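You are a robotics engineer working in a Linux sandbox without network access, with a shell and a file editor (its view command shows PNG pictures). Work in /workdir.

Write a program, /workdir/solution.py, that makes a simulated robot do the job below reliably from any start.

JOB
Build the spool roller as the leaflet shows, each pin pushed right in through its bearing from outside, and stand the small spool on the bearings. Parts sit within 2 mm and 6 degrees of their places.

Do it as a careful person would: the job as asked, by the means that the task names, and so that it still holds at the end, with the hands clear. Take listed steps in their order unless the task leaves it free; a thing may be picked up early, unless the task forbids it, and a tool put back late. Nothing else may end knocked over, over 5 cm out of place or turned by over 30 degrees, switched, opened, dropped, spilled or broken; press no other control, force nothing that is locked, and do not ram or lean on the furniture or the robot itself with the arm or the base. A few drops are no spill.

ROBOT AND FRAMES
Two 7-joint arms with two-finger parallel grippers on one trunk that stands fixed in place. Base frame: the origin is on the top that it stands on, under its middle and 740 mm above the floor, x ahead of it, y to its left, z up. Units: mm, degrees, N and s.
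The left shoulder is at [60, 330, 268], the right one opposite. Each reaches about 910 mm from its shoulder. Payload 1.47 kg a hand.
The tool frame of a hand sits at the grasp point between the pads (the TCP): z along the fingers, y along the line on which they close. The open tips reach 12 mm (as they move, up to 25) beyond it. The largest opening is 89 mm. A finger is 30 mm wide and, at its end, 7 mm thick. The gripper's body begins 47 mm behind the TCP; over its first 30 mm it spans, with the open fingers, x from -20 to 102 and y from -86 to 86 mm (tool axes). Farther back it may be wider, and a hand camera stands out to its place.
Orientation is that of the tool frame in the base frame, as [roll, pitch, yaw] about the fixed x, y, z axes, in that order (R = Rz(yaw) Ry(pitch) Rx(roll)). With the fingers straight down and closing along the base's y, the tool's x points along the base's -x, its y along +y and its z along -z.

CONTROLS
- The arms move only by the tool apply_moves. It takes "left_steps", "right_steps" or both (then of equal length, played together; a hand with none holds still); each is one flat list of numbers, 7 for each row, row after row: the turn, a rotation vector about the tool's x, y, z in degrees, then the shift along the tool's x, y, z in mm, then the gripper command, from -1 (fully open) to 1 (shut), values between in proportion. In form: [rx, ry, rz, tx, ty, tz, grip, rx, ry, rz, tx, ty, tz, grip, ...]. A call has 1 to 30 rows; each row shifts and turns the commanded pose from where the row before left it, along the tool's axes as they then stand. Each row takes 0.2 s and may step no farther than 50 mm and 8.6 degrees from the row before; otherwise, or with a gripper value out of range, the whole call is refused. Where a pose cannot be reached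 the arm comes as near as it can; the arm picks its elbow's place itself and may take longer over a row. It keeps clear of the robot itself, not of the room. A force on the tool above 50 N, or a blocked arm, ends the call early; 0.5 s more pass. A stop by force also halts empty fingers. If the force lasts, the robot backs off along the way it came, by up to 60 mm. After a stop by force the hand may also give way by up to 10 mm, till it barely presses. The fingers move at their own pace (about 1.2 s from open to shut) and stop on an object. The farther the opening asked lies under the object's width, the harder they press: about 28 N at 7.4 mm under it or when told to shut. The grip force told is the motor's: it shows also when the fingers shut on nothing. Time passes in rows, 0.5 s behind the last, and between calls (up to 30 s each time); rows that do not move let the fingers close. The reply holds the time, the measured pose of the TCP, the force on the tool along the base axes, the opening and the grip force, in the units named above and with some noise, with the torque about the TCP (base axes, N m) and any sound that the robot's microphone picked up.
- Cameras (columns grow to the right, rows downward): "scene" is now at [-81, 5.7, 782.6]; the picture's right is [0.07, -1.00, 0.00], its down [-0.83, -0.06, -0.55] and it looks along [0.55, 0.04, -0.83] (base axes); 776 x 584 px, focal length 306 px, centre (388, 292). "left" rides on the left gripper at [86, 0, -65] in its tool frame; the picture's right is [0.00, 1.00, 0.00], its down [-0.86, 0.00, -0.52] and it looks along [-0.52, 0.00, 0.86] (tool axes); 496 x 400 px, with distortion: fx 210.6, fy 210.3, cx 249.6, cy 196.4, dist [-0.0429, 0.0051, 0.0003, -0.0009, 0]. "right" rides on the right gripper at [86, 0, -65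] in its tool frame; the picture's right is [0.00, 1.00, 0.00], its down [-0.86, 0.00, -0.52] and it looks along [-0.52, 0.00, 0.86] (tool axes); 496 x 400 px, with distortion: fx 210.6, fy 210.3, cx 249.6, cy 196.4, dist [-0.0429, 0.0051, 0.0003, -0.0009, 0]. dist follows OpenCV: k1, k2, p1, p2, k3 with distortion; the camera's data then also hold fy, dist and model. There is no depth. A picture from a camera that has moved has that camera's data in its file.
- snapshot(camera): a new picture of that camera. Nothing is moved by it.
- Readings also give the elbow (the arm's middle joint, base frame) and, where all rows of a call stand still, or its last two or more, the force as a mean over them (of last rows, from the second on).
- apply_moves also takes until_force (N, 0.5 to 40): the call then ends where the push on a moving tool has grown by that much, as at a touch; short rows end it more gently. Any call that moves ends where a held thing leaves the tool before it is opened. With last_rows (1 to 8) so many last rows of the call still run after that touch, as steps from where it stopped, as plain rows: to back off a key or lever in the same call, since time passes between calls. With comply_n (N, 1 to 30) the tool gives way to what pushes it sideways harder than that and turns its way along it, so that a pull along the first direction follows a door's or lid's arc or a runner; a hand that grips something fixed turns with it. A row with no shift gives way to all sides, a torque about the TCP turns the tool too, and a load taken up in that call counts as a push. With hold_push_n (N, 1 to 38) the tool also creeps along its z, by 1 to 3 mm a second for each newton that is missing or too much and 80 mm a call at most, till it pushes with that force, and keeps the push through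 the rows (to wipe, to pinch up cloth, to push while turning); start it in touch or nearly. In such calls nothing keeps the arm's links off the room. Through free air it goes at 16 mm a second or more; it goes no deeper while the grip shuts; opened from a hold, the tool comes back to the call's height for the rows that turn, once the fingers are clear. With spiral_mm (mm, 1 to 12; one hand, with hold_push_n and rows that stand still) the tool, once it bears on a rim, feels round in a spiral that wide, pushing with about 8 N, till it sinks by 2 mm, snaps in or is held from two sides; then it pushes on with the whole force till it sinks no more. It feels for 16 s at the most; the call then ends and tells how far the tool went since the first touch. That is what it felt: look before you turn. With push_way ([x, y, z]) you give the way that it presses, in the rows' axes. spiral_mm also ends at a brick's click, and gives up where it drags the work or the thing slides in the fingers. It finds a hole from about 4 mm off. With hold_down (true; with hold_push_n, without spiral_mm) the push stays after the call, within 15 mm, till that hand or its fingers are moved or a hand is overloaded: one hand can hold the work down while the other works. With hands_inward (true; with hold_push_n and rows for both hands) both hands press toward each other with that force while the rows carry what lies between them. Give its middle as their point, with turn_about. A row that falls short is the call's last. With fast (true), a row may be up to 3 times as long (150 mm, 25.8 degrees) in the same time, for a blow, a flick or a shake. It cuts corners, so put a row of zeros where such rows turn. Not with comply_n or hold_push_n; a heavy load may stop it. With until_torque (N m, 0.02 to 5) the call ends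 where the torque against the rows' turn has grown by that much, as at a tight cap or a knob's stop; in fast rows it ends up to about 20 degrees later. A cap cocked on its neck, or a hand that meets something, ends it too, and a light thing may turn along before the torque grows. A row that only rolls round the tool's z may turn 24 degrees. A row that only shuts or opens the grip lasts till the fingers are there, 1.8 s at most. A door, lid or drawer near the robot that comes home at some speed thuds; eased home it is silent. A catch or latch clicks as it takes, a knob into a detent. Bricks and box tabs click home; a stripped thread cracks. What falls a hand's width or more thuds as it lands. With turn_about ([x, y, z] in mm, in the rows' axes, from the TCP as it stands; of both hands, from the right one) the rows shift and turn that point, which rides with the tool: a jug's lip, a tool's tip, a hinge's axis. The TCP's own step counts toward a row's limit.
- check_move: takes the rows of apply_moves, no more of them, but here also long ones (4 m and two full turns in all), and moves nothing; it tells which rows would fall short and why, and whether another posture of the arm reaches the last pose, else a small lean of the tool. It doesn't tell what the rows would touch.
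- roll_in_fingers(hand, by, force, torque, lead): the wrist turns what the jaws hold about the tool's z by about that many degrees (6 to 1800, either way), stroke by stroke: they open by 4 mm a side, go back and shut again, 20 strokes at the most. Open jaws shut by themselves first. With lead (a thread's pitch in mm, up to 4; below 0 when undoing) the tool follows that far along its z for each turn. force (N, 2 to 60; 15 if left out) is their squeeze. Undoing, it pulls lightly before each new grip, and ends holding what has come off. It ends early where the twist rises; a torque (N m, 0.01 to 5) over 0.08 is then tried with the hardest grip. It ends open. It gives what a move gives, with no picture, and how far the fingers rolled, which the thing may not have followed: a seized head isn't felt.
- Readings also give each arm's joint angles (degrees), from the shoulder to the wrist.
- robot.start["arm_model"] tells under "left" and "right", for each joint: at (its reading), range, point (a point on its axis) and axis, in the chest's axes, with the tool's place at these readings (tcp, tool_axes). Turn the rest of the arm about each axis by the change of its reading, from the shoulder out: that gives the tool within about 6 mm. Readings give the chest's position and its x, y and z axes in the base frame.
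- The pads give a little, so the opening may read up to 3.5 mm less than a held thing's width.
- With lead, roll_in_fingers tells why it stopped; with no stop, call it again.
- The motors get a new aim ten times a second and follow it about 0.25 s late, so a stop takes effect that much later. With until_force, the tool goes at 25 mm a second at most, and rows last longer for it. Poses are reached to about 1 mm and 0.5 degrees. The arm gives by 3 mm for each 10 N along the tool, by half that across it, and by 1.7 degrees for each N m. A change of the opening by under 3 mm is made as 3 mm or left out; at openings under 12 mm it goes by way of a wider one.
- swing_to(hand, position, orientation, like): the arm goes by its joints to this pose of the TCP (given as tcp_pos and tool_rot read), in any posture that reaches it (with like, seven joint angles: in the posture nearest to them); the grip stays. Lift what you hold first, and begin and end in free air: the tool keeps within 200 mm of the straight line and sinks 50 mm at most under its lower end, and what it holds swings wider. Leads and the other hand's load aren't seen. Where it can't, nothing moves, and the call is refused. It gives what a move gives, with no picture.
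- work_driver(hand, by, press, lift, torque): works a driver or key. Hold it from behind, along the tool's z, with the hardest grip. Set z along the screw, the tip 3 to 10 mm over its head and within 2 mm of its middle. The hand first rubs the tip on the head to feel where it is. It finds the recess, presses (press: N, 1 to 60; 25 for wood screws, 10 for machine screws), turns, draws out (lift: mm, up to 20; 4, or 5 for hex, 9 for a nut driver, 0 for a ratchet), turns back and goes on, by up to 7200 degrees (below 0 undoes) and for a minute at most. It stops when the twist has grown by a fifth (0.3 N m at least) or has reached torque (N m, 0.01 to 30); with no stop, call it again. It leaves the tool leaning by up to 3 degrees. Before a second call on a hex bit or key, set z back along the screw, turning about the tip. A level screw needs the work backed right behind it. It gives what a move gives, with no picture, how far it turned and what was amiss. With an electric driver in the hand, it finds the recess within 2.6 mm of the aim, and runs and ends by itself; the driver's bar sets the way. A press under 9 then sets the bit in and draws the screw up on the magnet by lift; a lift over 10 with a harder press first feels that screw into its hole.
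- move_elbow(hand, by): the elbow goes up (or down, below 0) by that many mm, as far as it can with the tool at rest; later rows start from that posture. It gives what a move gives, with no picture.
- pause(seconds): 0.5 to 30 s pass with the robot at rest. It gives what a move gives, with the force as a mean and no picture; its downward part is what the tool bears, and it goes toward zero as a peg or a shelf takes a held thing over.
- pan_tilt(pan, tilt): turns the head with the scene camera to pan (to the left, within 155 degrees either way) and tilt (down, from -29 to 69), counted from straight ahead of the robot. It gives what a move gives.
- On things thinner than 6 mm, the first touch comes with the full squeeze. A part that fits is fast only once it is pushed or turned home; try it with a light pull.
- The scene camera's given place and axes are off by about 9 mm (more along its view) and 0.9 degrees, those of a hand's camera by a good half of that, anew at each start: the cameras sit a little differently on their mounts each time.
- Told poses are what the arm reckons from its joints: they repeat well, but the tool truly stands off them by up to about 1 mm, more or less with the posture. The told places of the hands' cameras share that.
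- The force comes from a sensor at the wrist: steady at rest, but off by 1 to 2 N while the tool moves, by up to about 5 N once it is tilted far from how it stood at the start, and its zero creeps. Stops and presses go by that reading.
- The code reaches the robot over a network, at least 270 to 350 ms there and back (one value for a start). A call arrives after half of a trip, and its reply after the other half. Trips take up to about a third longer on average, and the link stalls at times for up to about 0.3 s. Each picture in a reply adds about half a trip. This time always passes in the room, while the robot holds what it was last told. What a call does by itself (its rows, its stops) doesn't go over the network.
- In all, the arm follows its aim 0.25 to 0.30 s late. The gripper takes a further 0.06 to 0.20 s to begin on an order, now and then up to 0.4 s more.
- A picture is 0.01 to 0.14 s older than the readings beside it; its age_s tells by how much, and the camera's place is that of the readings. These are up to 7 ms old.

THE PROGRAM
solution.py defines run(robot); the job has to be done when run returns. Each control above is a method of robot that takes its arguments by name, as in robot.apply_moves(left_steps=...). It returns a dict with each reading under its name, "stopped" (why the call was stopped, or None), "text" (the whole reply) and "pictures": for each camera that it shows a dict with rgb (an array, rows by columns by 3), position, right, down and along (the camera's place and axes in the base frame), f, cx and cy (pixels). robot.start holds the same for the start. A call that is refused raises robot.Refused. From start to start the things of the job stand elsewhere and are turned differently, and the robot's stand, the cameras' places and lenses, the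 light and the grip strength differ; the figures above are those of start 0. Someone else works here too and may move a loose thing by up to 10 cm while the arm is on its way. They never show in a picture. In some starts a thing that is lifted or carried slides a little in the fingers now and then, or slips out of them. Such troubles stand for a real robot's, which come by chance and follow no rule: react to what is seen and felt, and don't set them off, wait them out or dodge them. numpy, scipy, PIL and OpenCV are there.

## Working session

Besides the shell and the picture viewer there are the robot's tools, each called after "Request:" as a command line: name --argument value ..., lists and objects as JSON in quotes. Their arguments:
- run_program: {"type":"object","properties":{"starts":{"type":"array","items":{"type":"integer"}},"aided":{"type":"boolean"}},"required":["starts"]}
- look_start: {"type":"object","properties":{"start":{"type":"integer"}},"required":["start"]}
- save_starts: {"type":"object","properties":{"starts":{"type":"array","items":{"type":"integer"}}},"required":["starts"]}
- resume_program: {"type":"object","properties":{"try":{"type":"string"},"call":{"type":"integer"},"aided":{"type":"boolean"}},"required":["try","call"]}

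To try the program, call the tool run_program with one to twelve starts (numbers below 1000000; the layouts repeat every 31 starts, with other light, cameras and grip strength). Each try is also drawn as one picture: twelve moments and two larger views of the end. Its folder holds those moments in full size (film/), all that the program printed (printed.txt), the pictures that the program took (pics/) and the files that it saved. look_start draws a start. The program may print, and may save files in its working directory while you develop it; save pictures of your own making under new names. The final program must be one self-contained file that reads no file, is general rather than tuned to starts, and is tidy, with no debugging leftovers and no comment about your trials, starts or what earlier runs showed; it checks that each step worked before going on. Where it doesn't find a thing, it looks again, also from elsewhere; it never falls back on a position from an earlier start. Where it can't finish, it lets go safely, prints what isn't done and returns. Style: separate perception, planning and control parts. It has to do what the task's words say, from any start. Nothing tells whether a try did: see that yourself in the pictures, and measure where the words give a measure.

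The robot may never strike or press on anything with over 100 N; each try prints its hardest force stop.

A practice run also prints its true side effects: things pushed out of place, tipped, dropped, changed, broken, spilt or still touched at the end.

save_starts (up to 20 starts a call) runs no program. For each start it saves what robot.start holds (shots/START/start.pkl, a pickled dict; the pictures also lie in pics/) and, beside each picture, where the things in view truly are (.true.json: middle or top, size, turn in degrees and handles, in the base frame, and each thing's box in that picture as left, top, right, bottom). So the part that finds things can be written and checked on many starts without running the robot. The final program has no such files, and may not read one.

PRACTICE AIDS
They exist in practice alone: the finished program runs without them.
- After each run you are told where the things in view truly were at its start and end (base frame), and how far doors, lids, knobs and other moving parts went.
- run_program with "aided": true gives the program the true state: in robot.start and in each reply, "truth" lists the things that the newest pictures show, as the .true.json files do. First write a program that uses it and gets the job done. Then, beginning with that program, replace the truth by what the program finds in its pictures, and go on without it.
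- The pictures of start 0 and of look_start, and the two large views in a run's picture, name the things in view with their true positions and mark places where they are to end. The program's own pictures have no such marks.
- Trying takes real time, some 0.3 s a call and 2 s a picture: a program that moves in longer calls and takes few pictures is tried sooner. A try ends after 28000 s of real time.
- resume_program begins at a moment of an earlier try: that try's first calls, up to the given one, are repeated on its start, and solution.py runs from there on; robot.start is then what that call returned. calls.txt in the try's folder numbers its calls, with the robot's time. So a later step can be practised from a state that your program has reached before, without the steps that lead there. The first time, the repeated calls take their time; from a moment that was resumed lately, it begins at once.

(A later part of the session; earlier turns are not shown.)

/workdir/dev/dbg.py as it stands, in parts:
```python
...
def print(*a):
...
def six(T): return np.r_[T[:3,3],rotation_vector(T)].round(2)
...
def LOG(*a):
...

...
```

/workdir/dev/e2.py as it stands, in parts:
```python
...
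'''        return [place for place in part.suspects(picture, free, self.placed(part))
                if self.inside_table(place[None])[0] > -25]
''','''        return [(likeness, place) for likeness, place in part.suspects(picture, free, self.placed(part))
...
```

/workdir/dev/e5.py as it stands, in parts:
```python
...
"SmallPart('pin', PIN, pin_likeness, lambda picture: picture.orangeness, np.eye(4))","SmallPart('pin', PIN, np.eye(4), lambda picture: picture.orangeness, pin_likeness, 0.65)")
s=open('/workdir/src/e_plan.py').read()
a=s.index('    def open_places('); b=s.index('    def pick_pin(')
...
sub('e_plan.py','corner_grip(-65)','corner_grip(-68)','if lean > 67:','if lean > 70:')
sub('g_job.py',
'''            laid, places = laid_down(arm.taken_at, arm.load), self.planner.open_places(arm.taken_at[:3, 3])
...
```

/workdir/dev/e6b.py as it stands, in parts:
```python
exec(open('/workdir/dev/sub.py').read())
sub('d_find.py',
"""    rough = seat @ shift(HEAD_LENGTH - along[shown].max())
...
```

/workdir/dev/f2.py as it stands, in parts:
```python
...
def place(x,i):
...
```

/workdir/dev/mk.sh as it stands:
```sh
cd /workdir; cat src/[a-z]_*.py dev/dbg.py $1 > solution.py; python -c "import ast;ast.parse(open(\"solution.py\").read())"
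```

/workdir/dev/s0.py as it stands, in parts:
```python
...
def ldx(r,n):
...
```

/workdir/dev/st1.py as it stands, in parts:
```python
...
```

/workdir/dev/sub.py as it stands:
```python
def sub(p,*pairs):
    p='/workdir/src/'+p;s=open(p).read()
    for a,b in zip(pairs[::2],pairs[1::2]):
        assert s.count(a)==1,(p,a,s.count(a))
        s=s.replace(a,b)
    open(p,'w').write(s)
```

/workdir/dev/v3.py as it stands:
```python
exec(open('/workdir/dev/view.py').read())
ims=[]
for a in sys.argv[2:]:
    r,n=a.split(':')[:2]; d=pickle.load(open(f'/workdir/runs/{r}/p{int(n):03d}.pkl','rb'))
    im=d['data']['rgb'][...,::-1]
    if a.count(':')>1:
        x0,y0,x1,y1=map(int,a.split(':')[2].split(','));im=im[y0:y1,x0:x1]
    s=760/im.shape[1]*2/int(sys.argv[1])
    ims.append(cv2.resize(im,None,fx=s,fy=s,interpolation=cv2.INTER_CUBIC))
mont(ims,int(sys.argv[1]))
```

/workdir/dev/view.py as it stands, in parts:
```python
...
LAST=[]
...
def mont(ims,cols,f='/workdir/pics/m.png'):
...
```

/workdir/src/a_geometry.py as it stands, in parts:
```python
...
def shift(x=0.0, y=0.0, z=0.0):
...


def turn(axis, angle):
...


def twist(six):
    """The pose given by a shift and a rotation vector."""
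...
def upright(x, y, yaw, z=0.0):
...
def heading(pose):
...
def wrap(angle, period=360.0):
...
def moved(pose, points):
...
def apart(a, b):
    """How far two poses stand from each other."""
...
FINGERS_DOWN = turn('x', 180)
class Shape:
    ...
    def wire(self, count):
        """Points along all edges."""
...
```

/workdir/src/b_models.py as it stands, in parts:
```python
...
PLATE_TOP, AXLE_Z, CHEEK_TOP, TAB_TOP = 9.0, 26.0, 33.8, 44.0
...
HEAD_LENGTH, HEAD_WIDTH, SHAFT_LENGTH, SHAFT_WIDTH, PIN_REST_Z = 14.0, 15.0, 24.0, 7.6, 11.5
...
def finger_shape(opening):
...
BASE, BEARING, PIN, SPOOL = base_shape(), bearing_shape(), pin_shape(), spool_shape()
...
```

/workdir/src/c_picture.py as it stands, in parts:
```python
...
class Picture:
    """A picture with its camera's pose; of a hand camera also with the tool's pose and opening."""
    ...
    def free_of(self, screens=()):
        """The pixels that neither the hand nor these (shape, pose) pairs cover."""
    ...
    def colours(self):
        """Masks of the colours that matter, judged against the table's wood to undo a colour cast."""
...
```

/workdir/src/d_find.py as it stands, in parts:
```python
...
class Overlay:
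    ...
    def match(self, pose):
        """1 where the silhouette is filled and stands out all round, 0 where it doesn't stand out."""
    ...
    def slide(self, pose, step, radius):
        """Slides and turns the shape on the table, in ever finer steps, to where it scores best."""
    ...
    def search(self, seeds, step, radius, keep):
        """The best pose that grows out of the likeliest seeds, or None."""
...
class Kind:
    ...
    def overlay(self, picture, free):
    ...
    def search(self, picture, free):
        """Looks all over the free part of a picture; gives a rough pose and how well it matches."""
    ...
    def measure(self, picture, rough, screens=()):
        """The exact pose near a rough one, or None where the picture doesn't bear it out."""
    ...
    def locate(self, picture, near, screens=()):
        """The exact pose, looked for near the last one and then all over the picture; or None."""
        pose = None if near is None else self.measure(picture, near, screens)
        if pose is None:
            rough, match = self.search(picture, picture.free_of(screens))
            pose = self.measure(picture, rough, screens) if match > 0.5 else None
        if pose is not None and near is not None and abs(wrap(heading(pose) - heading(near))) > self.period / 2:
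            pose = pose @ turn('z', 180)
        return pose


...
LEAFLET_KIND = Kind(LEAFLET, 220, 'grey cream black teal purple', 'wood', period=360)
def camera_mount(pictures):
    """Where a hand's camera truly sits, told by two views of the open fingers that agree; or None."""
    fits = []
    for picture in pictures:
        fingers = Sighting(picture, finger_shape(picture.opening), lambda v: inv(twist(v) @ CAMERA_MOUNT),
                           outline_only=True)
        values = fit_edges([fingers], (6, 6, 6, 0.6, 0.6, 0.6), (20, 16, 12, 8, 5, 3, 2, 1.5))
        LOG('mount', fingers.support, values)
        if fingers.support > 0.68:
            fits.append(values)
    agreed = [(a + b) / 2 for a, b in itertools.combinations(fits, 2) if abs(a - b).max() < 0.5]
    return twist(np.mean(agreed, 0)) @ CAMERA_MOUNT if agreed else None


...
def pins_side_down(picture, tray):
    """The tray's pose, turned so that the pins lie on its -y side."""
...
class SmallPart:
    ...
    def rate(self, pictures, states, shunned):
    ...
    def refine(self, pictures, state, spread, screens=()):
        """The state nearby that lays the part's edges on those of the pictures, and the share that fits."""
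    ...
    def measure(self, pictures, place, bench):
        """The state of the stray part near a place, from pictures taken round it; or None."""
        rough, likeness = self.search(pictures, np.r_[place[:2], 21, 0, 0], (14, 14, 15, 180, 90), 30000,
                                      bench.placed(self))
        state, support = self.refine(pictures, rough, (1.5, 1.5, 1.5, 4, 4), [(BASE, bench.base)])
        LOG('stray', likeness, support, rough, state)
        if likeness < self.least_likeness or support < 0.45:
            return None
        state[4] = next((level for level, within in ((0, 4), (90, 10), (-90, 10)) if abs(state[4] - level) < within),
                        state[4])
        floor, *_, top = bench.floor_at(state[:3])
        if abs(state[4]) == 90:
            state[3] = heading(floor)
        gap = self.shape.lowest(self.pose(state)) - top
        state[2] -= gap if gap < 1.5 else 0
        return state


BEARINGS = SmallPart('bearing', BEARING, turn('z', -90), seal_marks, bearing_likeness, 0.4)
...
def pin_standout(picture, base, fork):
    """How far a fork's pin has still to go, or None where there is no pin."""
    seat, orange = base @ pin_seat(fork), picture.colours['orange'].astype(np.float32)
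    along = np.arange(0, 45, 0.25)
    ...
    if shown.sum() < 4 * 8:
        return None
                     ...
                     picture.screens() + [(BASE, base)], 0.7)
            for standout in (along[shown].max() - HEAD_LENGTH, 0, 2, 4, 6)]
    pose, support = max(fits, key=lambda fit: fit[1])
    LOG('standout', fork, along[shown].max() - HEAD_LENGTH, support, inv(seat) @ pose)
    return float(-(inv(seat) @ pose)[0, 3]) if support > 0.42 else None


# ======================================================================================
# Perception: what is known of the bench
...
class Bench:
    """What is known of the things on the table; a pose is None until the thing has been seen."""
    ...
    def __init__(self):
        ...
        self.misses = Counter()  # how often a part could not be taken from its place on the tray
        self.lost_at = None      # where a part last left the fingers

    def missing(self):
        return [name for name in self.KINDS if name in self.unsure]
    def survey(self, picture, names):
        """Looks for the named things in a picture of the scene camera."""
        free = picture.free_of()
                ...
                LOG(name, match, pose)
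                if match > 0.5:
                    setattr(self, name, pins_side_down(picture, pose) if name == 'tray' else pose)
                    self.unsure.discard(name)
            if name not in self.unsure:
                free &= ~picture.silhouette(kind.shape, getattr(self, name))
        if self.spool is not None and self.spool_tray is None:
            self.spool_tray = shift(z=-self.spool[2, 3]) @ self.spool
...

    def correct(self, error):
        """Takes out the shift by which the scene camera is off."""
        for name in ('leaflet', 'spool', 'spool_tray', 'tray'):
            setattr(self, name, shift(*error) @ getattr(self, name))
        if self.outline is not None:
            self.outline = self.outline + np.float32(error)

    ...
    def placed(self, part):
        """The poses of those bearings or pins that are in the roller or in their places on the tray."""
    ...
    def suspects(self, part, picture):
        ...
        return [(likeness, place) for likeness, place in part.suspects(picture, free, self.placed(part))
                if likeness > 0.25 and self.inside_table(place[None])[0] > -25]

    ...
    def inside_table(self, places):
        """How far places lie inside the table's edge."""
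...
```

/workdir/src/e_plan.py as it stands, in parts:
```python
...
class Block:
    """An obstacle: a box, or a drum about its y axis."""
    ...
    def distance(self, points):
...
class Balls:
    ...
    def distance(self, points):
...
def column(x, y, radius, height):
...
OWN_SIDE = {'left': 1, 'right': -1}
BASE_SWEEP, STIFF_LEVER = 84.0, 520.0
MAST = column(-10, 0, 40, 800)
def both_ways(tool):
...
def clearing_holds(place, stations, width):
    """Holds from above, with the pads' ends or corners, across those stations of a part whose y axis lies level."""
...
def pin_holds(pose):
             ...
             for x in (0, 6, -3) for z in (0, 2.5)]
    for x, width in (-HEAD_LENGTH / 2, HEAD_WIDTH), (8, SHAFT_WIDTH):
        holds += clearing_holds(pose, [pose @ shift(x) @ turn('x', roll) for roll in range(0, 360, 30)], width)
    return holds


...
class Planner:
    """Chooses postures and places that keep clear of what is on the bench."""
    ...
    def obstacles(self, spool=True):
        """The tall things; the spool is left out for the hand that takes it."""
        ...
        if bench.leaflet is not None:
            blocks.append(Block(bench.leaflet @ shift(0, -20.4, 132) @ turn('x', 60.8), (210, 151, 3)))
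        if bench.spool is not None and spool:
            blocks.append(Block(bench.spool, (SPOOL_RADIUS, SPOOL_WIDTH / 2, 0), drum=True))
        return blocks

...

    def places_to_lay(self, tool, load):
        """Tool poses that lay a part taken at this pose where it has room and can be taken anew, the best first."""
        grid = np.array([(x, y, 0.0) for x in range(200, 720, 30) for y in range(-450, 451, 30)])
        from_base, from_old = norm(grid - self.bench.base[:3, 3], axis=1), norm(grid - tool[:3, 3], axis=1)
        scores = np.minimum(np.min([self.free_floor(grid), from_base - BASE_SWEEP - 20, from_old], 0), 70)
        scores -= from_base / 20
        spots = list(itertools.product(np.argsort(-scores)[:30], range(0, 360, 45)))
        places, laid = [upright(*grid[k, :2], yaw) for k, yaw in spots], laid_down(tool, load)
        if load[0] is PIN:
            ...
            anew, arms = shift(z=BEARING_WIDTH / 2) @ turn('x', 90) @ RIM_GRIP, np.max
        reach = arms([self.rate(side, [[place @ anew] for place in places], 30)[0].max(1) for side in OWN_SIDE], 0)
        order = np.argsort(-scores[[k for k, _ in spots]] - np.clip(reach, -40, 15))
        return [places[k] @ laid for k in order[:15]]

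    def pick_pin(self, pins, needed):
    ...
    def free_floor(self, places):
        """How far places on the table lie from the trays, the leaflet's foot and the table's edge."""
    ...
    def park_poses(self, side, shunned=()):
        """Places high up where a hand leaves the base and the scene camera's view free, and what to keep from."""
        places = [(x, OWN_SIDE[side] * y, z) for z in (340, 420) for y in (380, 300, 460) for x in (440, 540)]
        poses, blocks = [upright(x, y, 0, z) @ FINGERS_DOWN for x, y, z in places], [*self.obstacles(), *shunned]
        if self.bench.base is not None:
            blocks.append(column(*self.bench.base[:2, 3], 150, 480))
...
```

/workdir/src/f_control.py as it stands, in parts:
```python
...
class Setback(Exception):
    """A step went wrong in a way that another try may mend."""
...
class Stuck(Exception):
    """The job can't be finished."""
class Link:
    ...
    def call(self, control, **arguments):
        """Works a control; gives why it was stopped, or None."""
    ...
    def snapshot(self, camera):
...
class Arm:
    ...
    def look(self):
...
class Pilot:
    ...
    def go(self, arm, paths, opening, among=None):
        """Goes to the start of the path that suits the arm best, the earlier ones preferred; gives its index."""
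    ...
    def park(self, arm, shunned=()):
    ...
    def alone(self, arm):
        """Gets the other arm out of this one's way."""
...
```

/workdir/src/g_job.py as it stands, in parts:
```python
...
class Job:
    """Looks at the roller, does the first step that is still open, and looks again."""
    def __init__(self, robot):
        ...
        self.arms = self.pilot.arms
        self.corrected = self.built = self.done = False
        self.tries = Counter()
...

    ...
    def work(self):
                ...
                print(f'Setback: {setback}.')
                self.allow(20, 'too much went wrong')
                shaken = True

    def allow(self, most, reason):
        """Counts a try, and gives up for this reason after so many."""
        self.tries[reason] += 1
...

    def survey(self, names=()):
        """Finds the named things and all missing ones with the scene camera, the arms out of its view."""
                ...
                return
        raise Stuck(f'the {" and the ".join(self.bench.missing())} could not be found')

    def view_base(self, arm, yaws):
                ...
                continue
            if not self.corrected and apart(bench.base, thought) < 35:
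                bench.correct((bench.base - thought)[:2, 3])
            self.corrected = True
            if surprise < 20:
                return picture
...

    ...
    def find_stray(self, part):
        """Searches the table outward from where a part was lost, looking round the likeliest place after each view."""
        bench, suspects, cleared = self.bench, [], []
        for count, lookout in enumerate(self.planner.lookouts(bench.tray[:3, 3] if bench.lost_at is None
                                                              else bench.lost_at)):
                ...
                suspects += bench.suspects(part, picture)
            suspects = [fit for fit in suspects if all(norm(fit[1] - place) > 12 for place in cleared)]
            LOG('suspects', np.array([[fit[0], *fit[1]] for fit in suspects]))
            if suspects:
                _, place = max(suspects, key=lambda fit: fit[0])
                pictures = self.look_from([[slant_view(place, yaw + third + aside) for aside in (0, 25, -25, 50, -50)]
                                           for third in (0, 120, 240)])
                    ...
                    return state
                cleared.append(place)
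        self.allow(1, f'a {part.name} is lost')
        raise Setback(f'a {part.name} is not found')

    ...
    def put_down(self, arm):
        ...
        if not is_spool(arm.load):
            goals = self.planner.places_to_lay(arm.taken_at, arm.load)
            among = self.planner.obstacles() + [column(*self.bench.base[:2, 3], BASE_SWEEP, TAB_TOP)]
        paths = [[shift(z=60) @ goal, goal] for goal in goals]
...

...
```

View /workdir/pics/m.png

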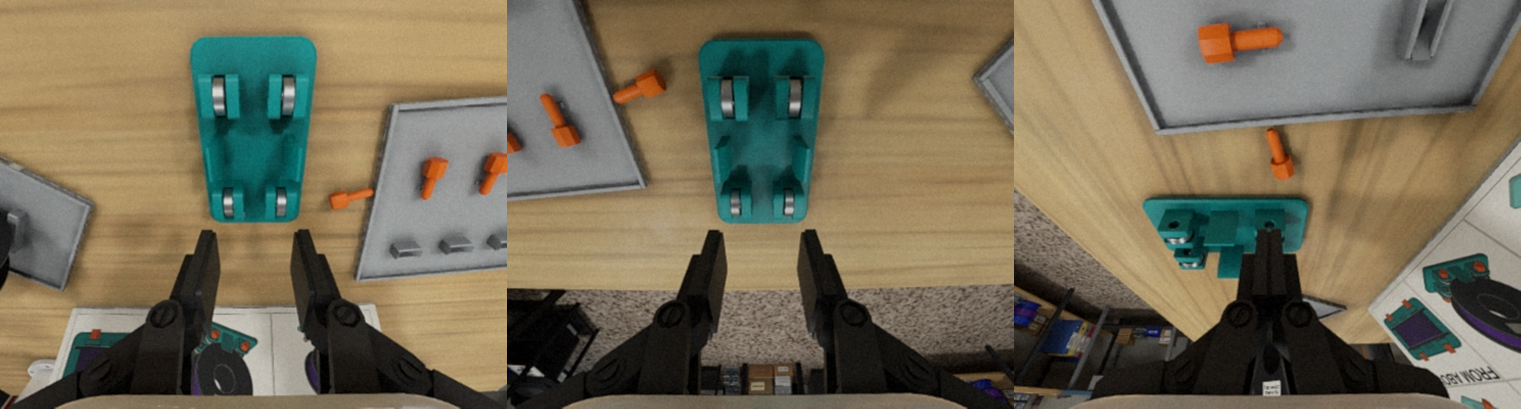

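```bash
cd /workdir && cp -r src bak/src_039 && cat > dev/e7b.py <<'EOF'
exec(open('/workdir/dev/sub.py').read())
sub('d_find.py',
"""            for standout in (along[shown].max() - HEAD_LENGTH, 0, 2, 4, 6)]
    pose, support = max(fits, key=lambda fit: fit[1])
    LOG('standout', fork, along[shown].max() - HEAD_LENGTH, support, inv(seat) @ pose)
    return float(-(inv(seat) @ pose)[0, 3]) if support > 0.42 else None
""",
"""            for standout in (along[shown].max() - HEAD_LENGTH, 0, 2, 4, 6)]
    fits = [(support, float(-(inv(seat) @ pose)[0, 3])) for pose, support in fits]
    support, standout = max((support * (shown[abs(along - standout - HEAD_LENGTH / 2) < 6].mean() > 0.6), standout)
                            for support, standout in fits)
    LOG('standout', fork, along[shown].max() - HEAD_LENGTH, support, np.array([-standout, 0]))
    return standout if support > 0.48 else None
""",
"""        rough, likeness = self.search(pictures, np.r_[place[:2], 21, 0, 0], (14, 14, 15, 180, 90), 30000,
                                      bench.placed(self))
        state, support = self.refine(pictures, rough, (1.5, 1.5, 1.5, 4, 4), [(BASE, bench.base)])
        LOG('stray', likeness, support, rough, state)
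""",
"""        fits = []
        for elevation in -70, -35, 0, 35, 70:
            rough, likeness = self.search(pictures, np.r_[place[:2], 21, 0, elevation], (14, 14, 15, 180, 20), 8000,
                                          bench.placed(self))
            fits.append((*self.refine(pictures, rough, (1.5, 1.5, 1.5, 4, 4), [(BASE, bench.base)]), likeness))
        state, support, likeness = max(fits, key=lambda fit: fit[1] + fit[2])
        LOG('stray', likeness, support, state)
""",
"""                if likeness > 0.25 and self.inside_table(place[None])[0] > -25]""",
"""                if self.inside_table(place[None])[0] > -25]""",
"""        self.lost_at = None      # where a part last left the fingers
""",
"""        self.lost_at = None      # where a part last left the fingers
        self.correction = None   # the shift that makes up for how far the scene camera is off
""",
"""                if match > 0.5:
                    setattr(self, name, pins_side_down(picture, pose) if name == 'tray' else pose)
                    self.unsure.discard(name)
""",
"""                if match > 0.5:
                    pose = pins_side_down(picture, pose) if name == 'tray' else pose
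                    pose = pose if self.correction is None else self.correction @ pose
                    setattr(self, name, kind.turned_like(pose, getattr(self, name)))
                    self.unsure.discard(name)
""",
"""        for name in ('leaflet', 'spool', 'spool_tray', 'tray'):
            setattr(self, name, shift(*error) @ getattr(self, name))
""",
"""        self.correction = shift(*error)
        for name in ('leaflet', 'spool', 'spool_tray', 'tray'):
            setattr(self, name, self.correction @ getattr(self, name))
""",
"""        if pose is not None and near is not None and abs(wrap(heading(pose) - heading(near))) > self.period / 2:
            pose = pose @ turn('z', 180)
        return pose
""",
"""        return None if pose is None else self.turned_like(pose, near)

    def turned_like(self, pose, former):
        \"\"\"Of the two poses in which a symmetrical thing looks the same, the one nearer to its former pose.\"\"\"
        turned_round = former is not None and abs(wrap(heading(pose) - heading(former))) > self.period / 2
        return pose @ turn('z', 180) if turned_round else pose
""")
sub('e_plan.py',
"""    for x, width in (-HEAD_LENGTH / 2, HEAD_WIDTH), (8, SHAFT_WIDTH):
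        holds += clearing_holds(pose, [pose @ shift(x) @ turn('x', roll) for roll in range(0, 360, 30)], width)
    return holds
""",
"""    on_head, on_shaft = (clearing_holds(pose, [pose @ shift(x) @ turn('x', roll) for roll in range(0, 360, 30)], width)
                         for x, width in ((-HEAD_LENGTH / 2, HEAD_WIDTH), (10, SHAFT_WIDTH)))
    head, pads = Block(pose @ shift(-HEAD_LENGTH / 2), (7, 7.5, 7.5)), finger_shape(SHAFT_WIDTH).wire(14)
    return holds + on_head + [hold for hold in on_shaft if head.distance(moved(hold.place @ hold.grip, pads)).min() > 1]
""",
"""            blocks.append(Block(bench.leaflet @ shift(0, -20.4, 132) @ turn('x', 60.8), (210, 151, 3)))
""",
"""            blocks.append(Block(bench.leaflet @ shift(0, -20.4, 132) @ turn('x', 60.8), (210, 151, 3)))
            blocks.append(Block(bench.leaflet @ shift(0, 65, 115) @ turn('x', 104), (142, 119, 3)))
""",
"""    def places_to_lay(self, tool, load):""",
"""    def places_to_lay(self, side, tool, load):""",
"""        grid = np.array([(x, y, 0.0) for x in range(200, 720, 30) for y in range(-450, 451, 30)])
""",
"""        grid = np.array([(x, y, 0.0) for x in range(200, 720, 35) for y in range(-560, 561, 35)])
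        grid = grid[abs(norm((grid - self.chains[side].points[0])[:, :2], axis=1) - 470) < 230]
""",
"""        spots = list(itertools.product(np.argsort(-scores)[:30], range(0, 360, 45)))
""",
"""        spots = list(itertools.product(np.argsort(-scores)[:40], range(0, 360, 45)))
""",
"""        reach = arms([self.rate(side, [[place @ anew] for place in places], 30)[0].max(1) for side in OWN_SIDE], 0)
        order = np.argsort(-scores[[k for k, _ in spots]] - np.clip(reach, -40, 15))
        return [places[k] @ laid for k in order[:15]]
""",
"""        taking = arms([self.rate(arm, [[place @ anew] for place in places], 30)[0].max(1) for arm in OWN_SIDE], 0)
        laying = self.rate(side, [[place @ laid] for place in places], 30, load)[0].max(1)
        order = np.argsort(-scores[[k for k, _ in spots]] - np.clip(taking, -40, 15) - np.minimum(laying, 15))
        return [places[k] @ laid for k in order[:15]]
""")
sub('g_job.py',
"""        self.corrected = self.built = self.done = False""",
"""        self.built = self.done = False""",
"""                self.allow(20, 'too much went wrong')
                shaken = True
""",
"""                self.allow(20, 'too much went wrong')
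                if isinstance(setback, NoWay):
                    self.bench.unsure.update(('leaflet', 'base'))
                shaken = True
""",
"""        raise Stuck(f'the {" and the ".join(self.bench.missing())} could not be found')
""",
"""        missing = ' and the '.join(self.bench.missing())
        self.allow(2, f'the {missing} could not be found')
        if all(getattr(self.bench, name) is not None for name in self.bench.unsure):
            self.bench.unsure.clear()
        raise Setback(f'the scene camera does not show the {missing}')
""",
"""            if not self.corrected and apart(bench.base, thought) < 35:
                bench.correct((bench.base - thought)[:2, 3])
            self.corrected = True
""",
"""            if bench.correction is None:
                bench.correct((bench.base - thought)[:2, 3] * (apart(bench.base, thought) < 35))
""",
"""        bench, suspects, cleared = self.bench, [], []
""",
"""        bench, suspects = self.bench, []
        visited = np.zeros((0, 3))

        def promise(suspect):
            return suspect[0] - 0.16 * (norm(visited - suspect[1], axis=1) < 12).sum()

""",
"""            suspects = [fit for fit in suspects if all(norm(fit[1] - place) > 12 for place in cleared)]
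""",
"""            suspects = [suspect for suspect in suspects if promise(suspect) > 0.25]
""",
"""                _, place = max(suspects, key=lambda fit: fit[0])
""",
"""                _, place = max(suspects, key=promise)
""",
"""                cleared.append(place)
""",
"""                visited = np.vstack([visited, place])
""",
"""            goals = self.planner.places_to_lay(arm.taken_at, arm.load)
""",
"""            goals = self.planner.places_to_lay(arm.side, arm.taken_at, arm.load)
""")
EOF
python dev/e7b.py && cat > /tmp/a.py <<'EOF'
exec(open('/workdir/dev/s0.py').read().split("if __name__")[0])
import time
st=pickle.load(open('/workdir/shots/28/start.pkl','rb'))
b=Bench(); b.survey(ldx('039_start59',2),list(Bench.KINDS)); b.correct((8,0)); b.base=upright(498,61,0,1)
pl=Planner(st,b)
p=ldx('039_start59',166)
grip=twist(np.array([0,21.2,0,15.7,119.27,-119.27]))
tool=shift(z=-22)@p.tool
load=(BEARING,inv(grip))
t=time.time()
G=pl.places_to_lay('right',tool,load); print(time.time()-t)
among=pl.obstacles()+[column(*b.base[:2,3],BASE_SWEEP,TAB_TOP)]
m=pl.rate('right',[[shift(z=60)@g,g] for g in G],22,load,among)[0].max(1)
for g,mm in zip(G,m): print(six(g),mm.round(),pl.free_floor(g[None,:3,3]))
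for ns in (21,22,23),(29,30,31),(155,156,157):
    t=time.time(); print(BEARINGS.measure([ldx('039_start59',n) for n in ns],np.array([452.65,-153.46,13]),b),LAST,time.time()-t)
for ns in (33,34,35),(37,38,39),(41,42,43):
    ps=[ldx('039_start59',n) for n in ns]
    c=np.mean([(p.tool@inv(FINGERS_DOWN)@shift(-20))[:3,3] for p in ps],0)
    print(BEARINGS.measure(ps,c,b),LAST)
print(len(pin_holds(upright(433,-367,0,11.4))))
EOF
python /tmp/a.py; python dev/st1.py 039_start61 039_start31 039_start35 039_start86 039_start87 039_start80 039_start88 039_start40 039_start36 037_start56 037_start51 > /tmp/st1.txt; grep -c . /tmp/st1.txt; grep '<<<' /tmp/st1.txt;  awk '{print $10}' /tmp/st1.txt | sort -n | tr '\n' ' '
```

```text
0.47241640090942383
[ 409.99  209.95   24.73  -89.98 -155.85   -0.21] 28.0 [58.17]
[ 514.95 -385.03   24.73  142.79  109.57    0.22] 30.0 [72.72]
[ 515.05 -384.97   24.73  109.49 -142.69   -0.03] 30.0 [72.67]
[ 515.01 -384.95   24.73  155.77  -89.93    0.06] 30.0 [72.64]
[ 515.05 -385.01   24.73   46.56 -173.75   -0.11] 30.0 [72.71]
[ 514.95 -384.99   24.73  173.8    46.57    0.19] 30.0 [72.68]
[ 479.95 -384.99   24.73  173.8    46.57    0.19] 30.0 [72.76]
[ 479.95 -385.03   24.73  142.79  109.57    0.22] 30.0 [72.8]
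[ 479.99 -385.05   24.73  -89.98 -155.85   -0.21] 30.0 [72.83]
[ 480.01 -384.95   24.73  155.77  -89.93    0.06] 30.0 [72.72]
[ 480.05 -384.97   24.73  109.49 -142.69   -0.03] 30.0 [72.75]
[ 480.05 -385.01   24.73   46.56 -173.75   -0.11] 30.0 [72.79]
[ 550.05 -384.97   24.73  109.49 -142.69   -0.03] 30.0 [72.58]
[ 550.01 -384.95   24.73  155.77  -89.93    0.06] 30.0 [72.56]
[ 549.95 -384.99   24.73  173.8    46.57    0.19] 30.0 [72.6]
[ 450.81 -158.76   15.      0.45    0.  ] ['stray', 0.6666205629911751, np.float64(0.7441735859768647), array([ 450.81, -158.76,   15.  ,    0.45,    0.  ])] 0.6187744140625
[ 450.29 -159.6    15.    183.64    0.  ] ['stray', 0.6280123669912668, np.float64(0.7360833155915123), array([ 450.29, -159.6 ,   15.  ,  183.64,    0.  ])] 0.6062812805175781
[ 450.29 -159.17   15.    184.2     0.  ] ['stray', 0.6220418189095701, np.float64(0.7503654815130224), array([ 450.29, -159.17,   15.  ,  184.2 ,    0.  ])] 0.6085147857666016
None ['stray', 0.23983143518368402, np.float64(0.3593818984547461), array([554.44, -64.76,   2.25,  32.62, -62.29])]
None ['stray', 0.25514335354865014, np.float64(0.4163934426229508), array([ 552.  ,  -61.55,    8.39, -110.07,    4.75])]
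None ['stray', 0.21307076265414557, np.float64(0.4032786885245901), array([ 553.53, -302.14,    4.13,  274.24,  -85.04])]
46
155
039_start61 32 (-1, -1) old 28.95 (0.41) new None 0.41    <<<<<
039_start61 33 (-1, -1) old 3.17 (0.44) new None None    <<<<<
039_start61 35 (-1, -1) old 0.08 (0.46) new None 0.31    <<<<<
039_start61 40 (-1, -1) old 13.26 (0.41) new None 0.41    <<<<<
039_start61 41 (-1, -1) old 12.56 (0.42) new None None    <<<<<
039_start61 41 (1, -1) old -0.25 (0.55) new 0.24 0.95    <<<<<
039_start35 18 (1, 1) old 4.26 (0.35) new None 0.37    <<<<<
039_start35 26 (1, -1) old 29.39 (0.57) new None 0.0    <<<<<
037_start56 48 (1, -1) old 0.07 (0.68) new 3.92 0.81    <<<<<
037_start51 44 (1, 1) old -1.54 (0.72) new 0.15 0.93    <<<<<
0.0 None None 0.31 0.37 0.41 0.41 0.57 0.67 0.69 0.7 0.72 0.72 0.73 0.74 0.74 0.74 0.75 0.75 0.75 0.75 0.76 0.76 0.77 0.77 0.77 0.78 0.78 0.78 0.78 0.78 0.78 0.79 0.79 0.79 0.79 0.79 0.79 0.79 0.8 0.8 0.8 0.8 0.8 0.8 0.81 0.81 0.81 0.81 0.81 0.82 0.82 0.82 0.83 0.83 0.83 0.83 0.83 0.83 0.83 0.83 0.83 0.84 0.84 0.84 0.85 0.85 0.85 0.85 0.85 0.85 0.86 0.86 0.86 0.87 0.87 0.87 0.87 0.87 0.87 0.87 0.87 0.87 0.87 0.88 0.88 0.88 0.88 0.88 0.88 0.89 0.89 0.89 0.89 0.89 0.89 0.89 0.89 0.89 0.89 0.89 0.9 0.9 0.9 0.9 0.9 0.9 0.91 0.91 0.91 0.91 0.91 0.91 0.91 0.91 0.91 0.92 0.92 0.92 0.92 0.92 0.92 0.92 0.92 0.92 0.92 0.92 0.93 0.93 0.93 0.93 0.93 0.93 0.93 0.93 0.93 0.93 0.93 0.93 0.93 0.94 0.94 0.94 0.94 0.94 0.94 0.94 0.95 0.95 0.95 0.95 0.95 0.95 0.96 0.96 
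```

```bash
cd /workdir && cat > dev/e8b.py <<'EOF'
exec(open('/workdir/dev/sub.py').read())
s=open('/workdir/src/g_job.py').read()
a=s.index("    def survey(self, names=()):"); b=s.index("        missing = ' and the '")
s=s[:a]+'''    def overviews(self):
        """Pictures of the table: from the scene camera with the arms out of its view, then from the raised hands."""
        for arm in self.arms.values():
            self.pilot.park(arm)
        for pan, tilt in (0, 55), (20, 50), (-20, 50), (0, 40):
            self.link.call('pan_tilt', pan=pan, tilt=tilt)
            yield Picture(self.link.snapshot('scene'))
        for arm, (x, y) in itertools.product(self.arms.values(), ((480, 250), (600, 60))):
            with suppress(NoWay):
                above = shift(x, OWN_SIDE[arm.side] * y, PARK_HEIGHT) @ FINGERS_DOWN
                self.pilot.go(self.pilot.alone(arm), [[pose] for pose in both_ways(above)], arm.opening)
                yield arm.look()

    def survey(self, names=()):
        """Finds the named things and all missing ones; one that does not show is taken to be where it was seen."""
        self.bench.unsure.update(names)
        for picture in self.overviews():
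            self.bench.survey(picture, self.bench.missing())
            if not self.bench.unsure:
                return
'''+s[b:]
open('/workdir/src/g_job.py','w').write(s)
sub('g_job.py',"raise Setback(f'the scene camera does not show the {missing}')","raise Setback(f'no camera shows the {missing}')")
sub('e_plan.py',"BASE_SWEEP, STIFF_LEVER = 84.0, 520.0","BASE_SWEEP, STIFF_LEVER, PARK_HEIGHT = 84.0, 520.0, 340.0",
"""        places = [(x, OWN_SIDE[side] * y, z) for z in (340, 420) for y in (380, 300, 460) for x in (440, 540)]
        poses, blocks = [upright(x, y, 0, z) @ FINGERS_DOWN for x, y, z in places], [*self.obstacles(), *shunned]
""",
"""        poses = [shift(x, OWN_SIDE[side] * y, PARK_HEIGHT + z) @ FINGERS_DOWN
                 for z in (0, 80) for y in (380, 300, 460) for x in (440, 540)]
        blocks = [*self.obstacles(), *shunned]
""")
sub('d_find.py','''        """Looks for the named things in a picture of the scene camera."""''','''        """Looks for the named things in a picture of the whole table."""''',
"pose = pose if self.correction is None else self.correction @ pose","pose = self.correction @ pose if self.correction is not None and picture.tool is None else pose")
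EOF
python dev/e8b.py; cat > /tmp/a.py <<'EOF'
exec(open('/workdir/dev/s0.py').read().split("if __name__")[0])
def LOG(*a): print('  ',a[0],round(a[1],2),None if a[2] is None else six(a[2]))
for s in 11,42,73,104:
    st=pickle.load(open(f'/workdir/shots/{s}/start.pkl','rb'))
    b=Bench(); print(s); b.survey(Picture(st['pictures']['scene']),list(Bench.KINDS))
EOF
python /tmp/a.py
cat > /tmp/look11.py <<'EOF'
def run(robot):
    job=Job(robot); b=job.bench
    arm=job.arms['left']
    job.planner.obstacles=lambda spool=True:[MAST,Block(upright(507,-38,136),(215,150,200)),column(617,252,80,150)]
    for x,y,yaw,z,lean in (250,230,-44,110,-60),(200,180,-30,110,-60),(300,280,-60,110,-60),(250,230,-44,50,-75):
        try:
            job.pilot.go(arm,[[upright(x,y,yaw,z)@turn('y',lean)@FINGERS_DOWN]],89)
            arm.look()
        except Setback as e: print('Setback',e)
EOF
sh dev/mk.sh /tmp/look11.py
```

```text
11
   leaflet 0.55 [287.38 -93.17   0.     0.     0.    43.58]
   base 0.44 [ 661.72 -175.78    0.      0.      0.    -33.42]
   spool 0.75 [614.75 254.5   75.5    0.     0.    63.29]
   tray 0.42 [180.   485.62   0.     0.     0.   164.77]
42
   leaflet 0.56 [275.92 -97.75   0.     0.     0.    44.77]
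   base 0.41 [ 638.75 -178.12    0.      0.      0.    150.45]
   spool 0.68 [596.88 244.75  75.5    0.     0.   134.32]
   tray 0.49 [ 11.25 395.62   0.     0.     0.   144.18]
73
   leaflet 0.51 [ 289.67 -102.33    0.      0.      0.     40.  ]
   base 0.58 [450.    20.94   0.     0.     0.   129.26]
   spool 0.69 [639.25 256.88  75.5    0.     0.   129.26]
   tray 0.44 [630.   234.69   0.     0.     0.    51.64]
104
   leaflet 0.57 [280.5  -86.29   0.     0.     0.    44.77]
   base 0.38 [ 652.5 -160.     0.     0.     0.   -19.1]
   spool 0.75 [599.5  255.12  75.5    0.     0.    61.19]
   tray 0.54 [761.25 709.38   0.     0.     0.   134.32]
```

Request:
run_program --starts '[11]' --aided true

```text
start 11: the program ran to its end; ended at 8 s after 4 calls; force stops 0; side effects: none; picture: runs/040_start11/film.png
truly, at the start (base frame, mm): skate bearing middle [139.0, -165.0, 21.0], turned 45.0 degrees; axle pin middle [206.0, -233.0, 11.0], turned 45.0 degrees; skate bearing middle [178.0, -126.0, 21.0], turned 45.0 degrees; axle pin middle [245.0, -193.0, 11.0], turned 45.0 degrees; skate bearing middle [218.0, -86.0, 21.0], turned 45.0 degrees; axle pin middle [278.0, -146.0, 11.0], turned 45.0 degrees; skate bearing middle [257.0, -47.0, 21.0], turned 45.0 degrees; axle pin middle [318.0, -107.0, 11.0], turned 45.0 degrees; small spool middle [617.0, 252.0, 76.0], turned 67.0 degrees; leaflet middle [507.0, -38.0, 76.0], turned 136.0 degrees; small spool tray middle [617.0, 252.0, 8.0], turned 67.0 degrees; roller parts tray middle [233.0, -141.0, 9.0], turned 45.0 degrees
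truly, at the end (base frame, mm): roller base middle [408.0, 57.0, 22.0], turned 39.0 degrees; skate bearing middle [139.0, -165.0, 21.0], turned 45.0 degrees; axle pin middle [206.0, -233.0, 11.0], turned 45.0 degrees; skate bearing middle [178.0, -126.0, 21.0], turned 45.0 degrees; axle pin middle [245.0, -193.0, 11.0], turned 45.0 degrees; skate bearing middle [218.0, -86.0, 21.0], turned 45.0 degrees; axle pin middle [278.0, -146.0, 11.0], turned 45.0 degrees; skate bearing middle [257.0, -47.0, 21.0], turned 45.0 degrees; axle pin middle [318.0, -107.0, 11.0], turned 45.0 degrees; small spool middle [617.0, 252.0, 76.0], turned 67.0 degrees; small spool tray middle [617.0, 252.0, 8.0], turned 67.0 degrees; leaflet middle [507.0, -38.0, 76.0], turned 136.0 degrees; roller parts tray middle [233.0, -141.0, 9.0], turned 45.0 degrees
[call 0] Setback the left arm finds no way to where it is needed
[call 0] Setback the left arm finds no way to where it is needed
[call 4] Setback the left arm finds no way to where it is needed
```

```bash
cd /workdir && ls runs/040_start11 runs/040_start11/pics; cat runs/040_start11/log.txt | cut -c1-200; python dev/v3.py 1 040_start11:1
```

```text
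runs/040_start11:
calls.txt
film
film.png
log.txt
p001.pkl
pics
printed.txt
solution.py
t001.pkl

runs/040_start11/pics:
000_left.json
000_left.png
000_right.json
000_right.png
000_scene.json
000_scene.png
005_left.json
005_left.png
Setback the left arm finds no way to where it is needed
Setback the left arm finds no way to where it is needed
   [p0] route left [300.   280.   110.   117.   -67.55  67.55] [  -2.    -35.81  -40.69  180.79   52.61   49.49 -138.39] [  0 220]
Setback the left arm finds no way to where it is needed
```

View /workdir/pics/m.png

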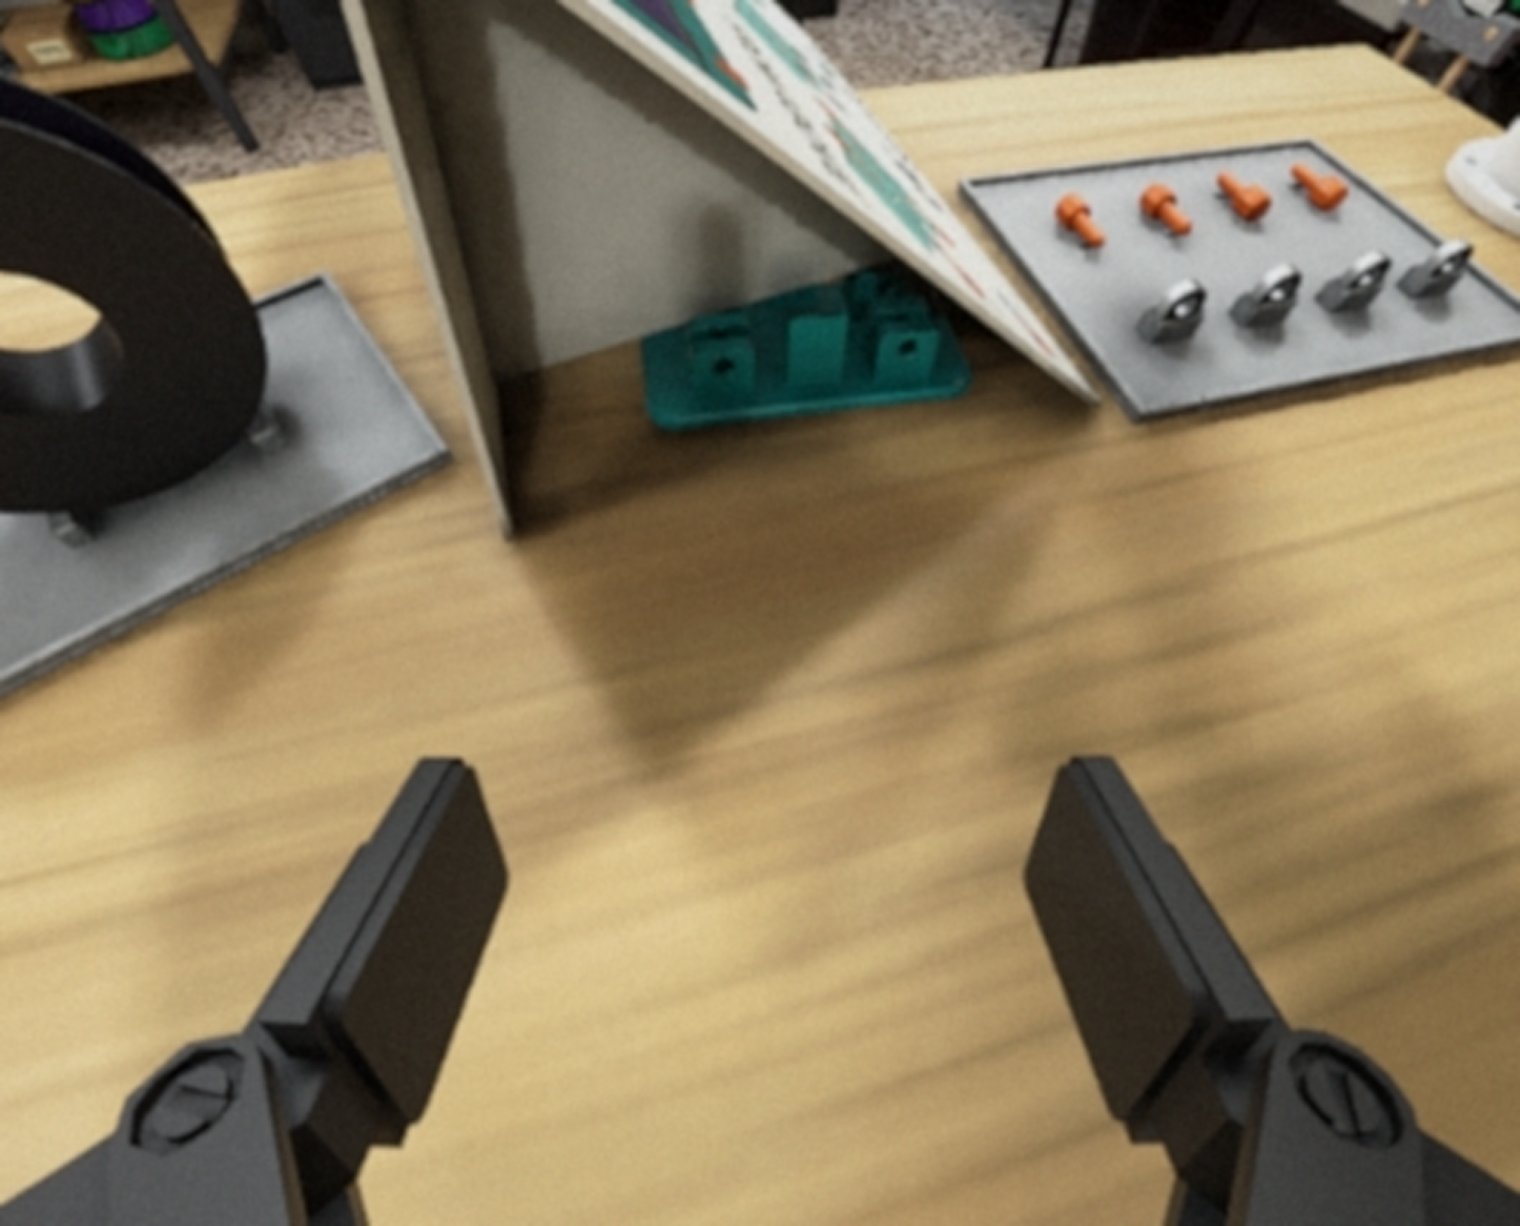

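```bash
cd /workdir && for k in leaflet base spool tray; do echo $k; cat runs/03[0-9]_*/log.txt | grep "\] $k [01]\.[0-9]* \[" | awk '{print $3}' | sort -n | tr '\n' ' '; echo; done; grep "\] \(leaflet\|base\|spool\|tray\) 0\.[0-6][0-9]* \[" runs/03[0-9]_*/log.txt | cut -c1-150
```

```text
leaflet
0.56 0.66 0.77 0.77 0.77 0.78 0.78 0.79 0.79 0.79 0.79 0.80 0.80 0.81 0.81 0.81 0.81 0.82 0.83 0.83 0.84 0.84 0.84 0.84 0.84 0.84 0.84 0.84 0.84 0.84 0.84 0.84 0.85 0.85 0.85 0.85 0.85 0.86 0.86 0.86 0.87 0.87 0.87 0.87 0.87 0.88 0.88 0.88 0.88 0.88 0.89 0.89 0.89 0.89 0.89 0.89 0.89 0.89 0.89 0.89 0.89 0.90 0.90 0.90 0.90 0.90 0.90 0.90 0.90 0.91 0.91 0.91 0.91 0.92 0.92 0.92 0.92 0.92 0.92 0.92 0.93 0.93 0.93 0.93 0.93 0.94 0.94 0.95 0.95 
base
0.51 0.83 0.85 0.86 0.87 0.88 0.88 0.88 0.88 0.88 0.88 0.89 0.89 0.89 0.89 0.90 0.91 0.91 0.91 0.92 0.92 0.92 0.92 0.93 0.93 0.93 0.94 0.94 0.94 0.94 0.95 0.95 0.95 0.95 0.95 0.95 0.96 0.96 0.96 0.96 0.96 0.96 0.96 0.97 0.98 
spool
0.69 0.70 0.71 0.71 0.71 0.71 0.72 0.73 0.73 0.74 0.74 0.74 0.74 0.74 0.75 0.75 0.75 0.75 0.75 0.76 0.76 0.78 0.78 0.78 0.78 0.79 0.79 0.80 0.80 0.80 0.80 0.82 0.83 0.83 0.83 0.84 0.84 0.84 0.84 0.85 0.85 0.85 0.86 
tray
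0.47 0.77 0.78 0.80 0.85 0.87 0.89 0.89 0.90 0.91 0.91 0.92 0.92 0.92 0.92 0.93 0.93 0.93 0.94 0.95 0.95 0.95 0.95 0.95 0.95 0.95 0.95 0.96 0.96 0.96 0.96 0.96 0.97 0.97 0.97 0.97 0.97 0.97 0.97 0.98 0.98 0.98 0.98 0.98 
runs/030_start9/log.txt:   [p2] spool 0.69 [637.12 212.    75.5    0.     0.    34.03]
runs/037_start53/log.txt:   [p36] base 0.51 [ 731.88 -520.      0.      0.      0.      1.79]
runs/037_start55/log.txt:   [p1] leaflet 0.66 [189.75 -16.62   0.     0.     0.    98.21]
runs/037_start55/log.txt:   [p2] leaflet 0.56 [ 30.25 499.     0.     0.     0.   -82.39]
runs/037_start55/log.txt:   [p2] tray 0.47 [21.88  7.5   0.    0.    0.   53.74]
```

```bash
cd /workdir && head -14 runs/037_start55/log.txt | cut -c1-150; cat > /tmp/a.py <<'EOF'
exec(open('/workdir/dev/s0.py').read().split("if __name__")[0])
p=ldx('037_start55',2)
pose,m=LEAFLET_KIND.search(p,p.free_of()); print(six(pose),m)
ov=LEAFLET_KIND.overlay(p,p.free_of()); t=ov.slide(upright(190,-17,98),20,220); print(six(t),ov.match(t))
cols={'teal':(128,128,0),'orange':(0,128,255),'purple':(128,0,128),'grey':(128,128,128),'cream':(220,255,255),'black':(0,0,0),'wood':(60,140,190)}
im=np.full(p.rgb.shape,(0,255,0),np.uint8)
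for k,c in cols.items(): im[p.colours[k]]=c
mont([p.rgb[...,::-1].copy(),im],2)
EOF
python /tmp/a.py
```

```text
   [p1] leaflet 0.66 [189.75 -16.62   0.     0.     0.    98.21]
== survey [] t 0.0 call 0
   [p1] route left [540. 380. 340. 180.   0.   0.] [ 76.01  10.14 -88.56  97.43  10.23  82.44 -13.89] [0 0]
   [p1] route right [ 440. -380.  340.  180.    0.    0.] [ -7.48 -18.46   0.   117.26   0.    81.2   -7.48] [0 0]
   [p2] leaflet 0.56 [ 30.25 499.     0.     0.     0.   -82.39]
   [p2] base 0.91 [453.28 -10.     0.     0.     0.    73.74]
   [p2] spool 0.75 [424.   259.5   75.5    0.     0.    96.74]
   [p2] tray 0.47 [21.88  7.5   0.    0.    0.   53.74]
   [p3] tray 0.77 [ 448.44 -310.      0.      0.      0.     91.05]
   [p4] mount 0.59 [-2.47 -2.79  4.21  1.08  0.1  -0.99]
   [p5] mount 0.59 [-2.47 -2.79  4.21  1.08  0.1  -0.99]
   [p5] mount 0.86 [-2.3  -1.99  6.73  0.38  0.09  0.03]
   [p6] mount 0.59 [-2.47 -2.79  4.21  1.08  0.1  -0.99]
   [p6] mount 0.86 [-2.3  -1.99  6.73  0.38  0.09  0.03]
[ 30.25 499.     0.     0.     0.   -82.39] 0.5624020574206057
[190.   -15.75   0.     0.     0.    98.33] 0.5935641770984458
```

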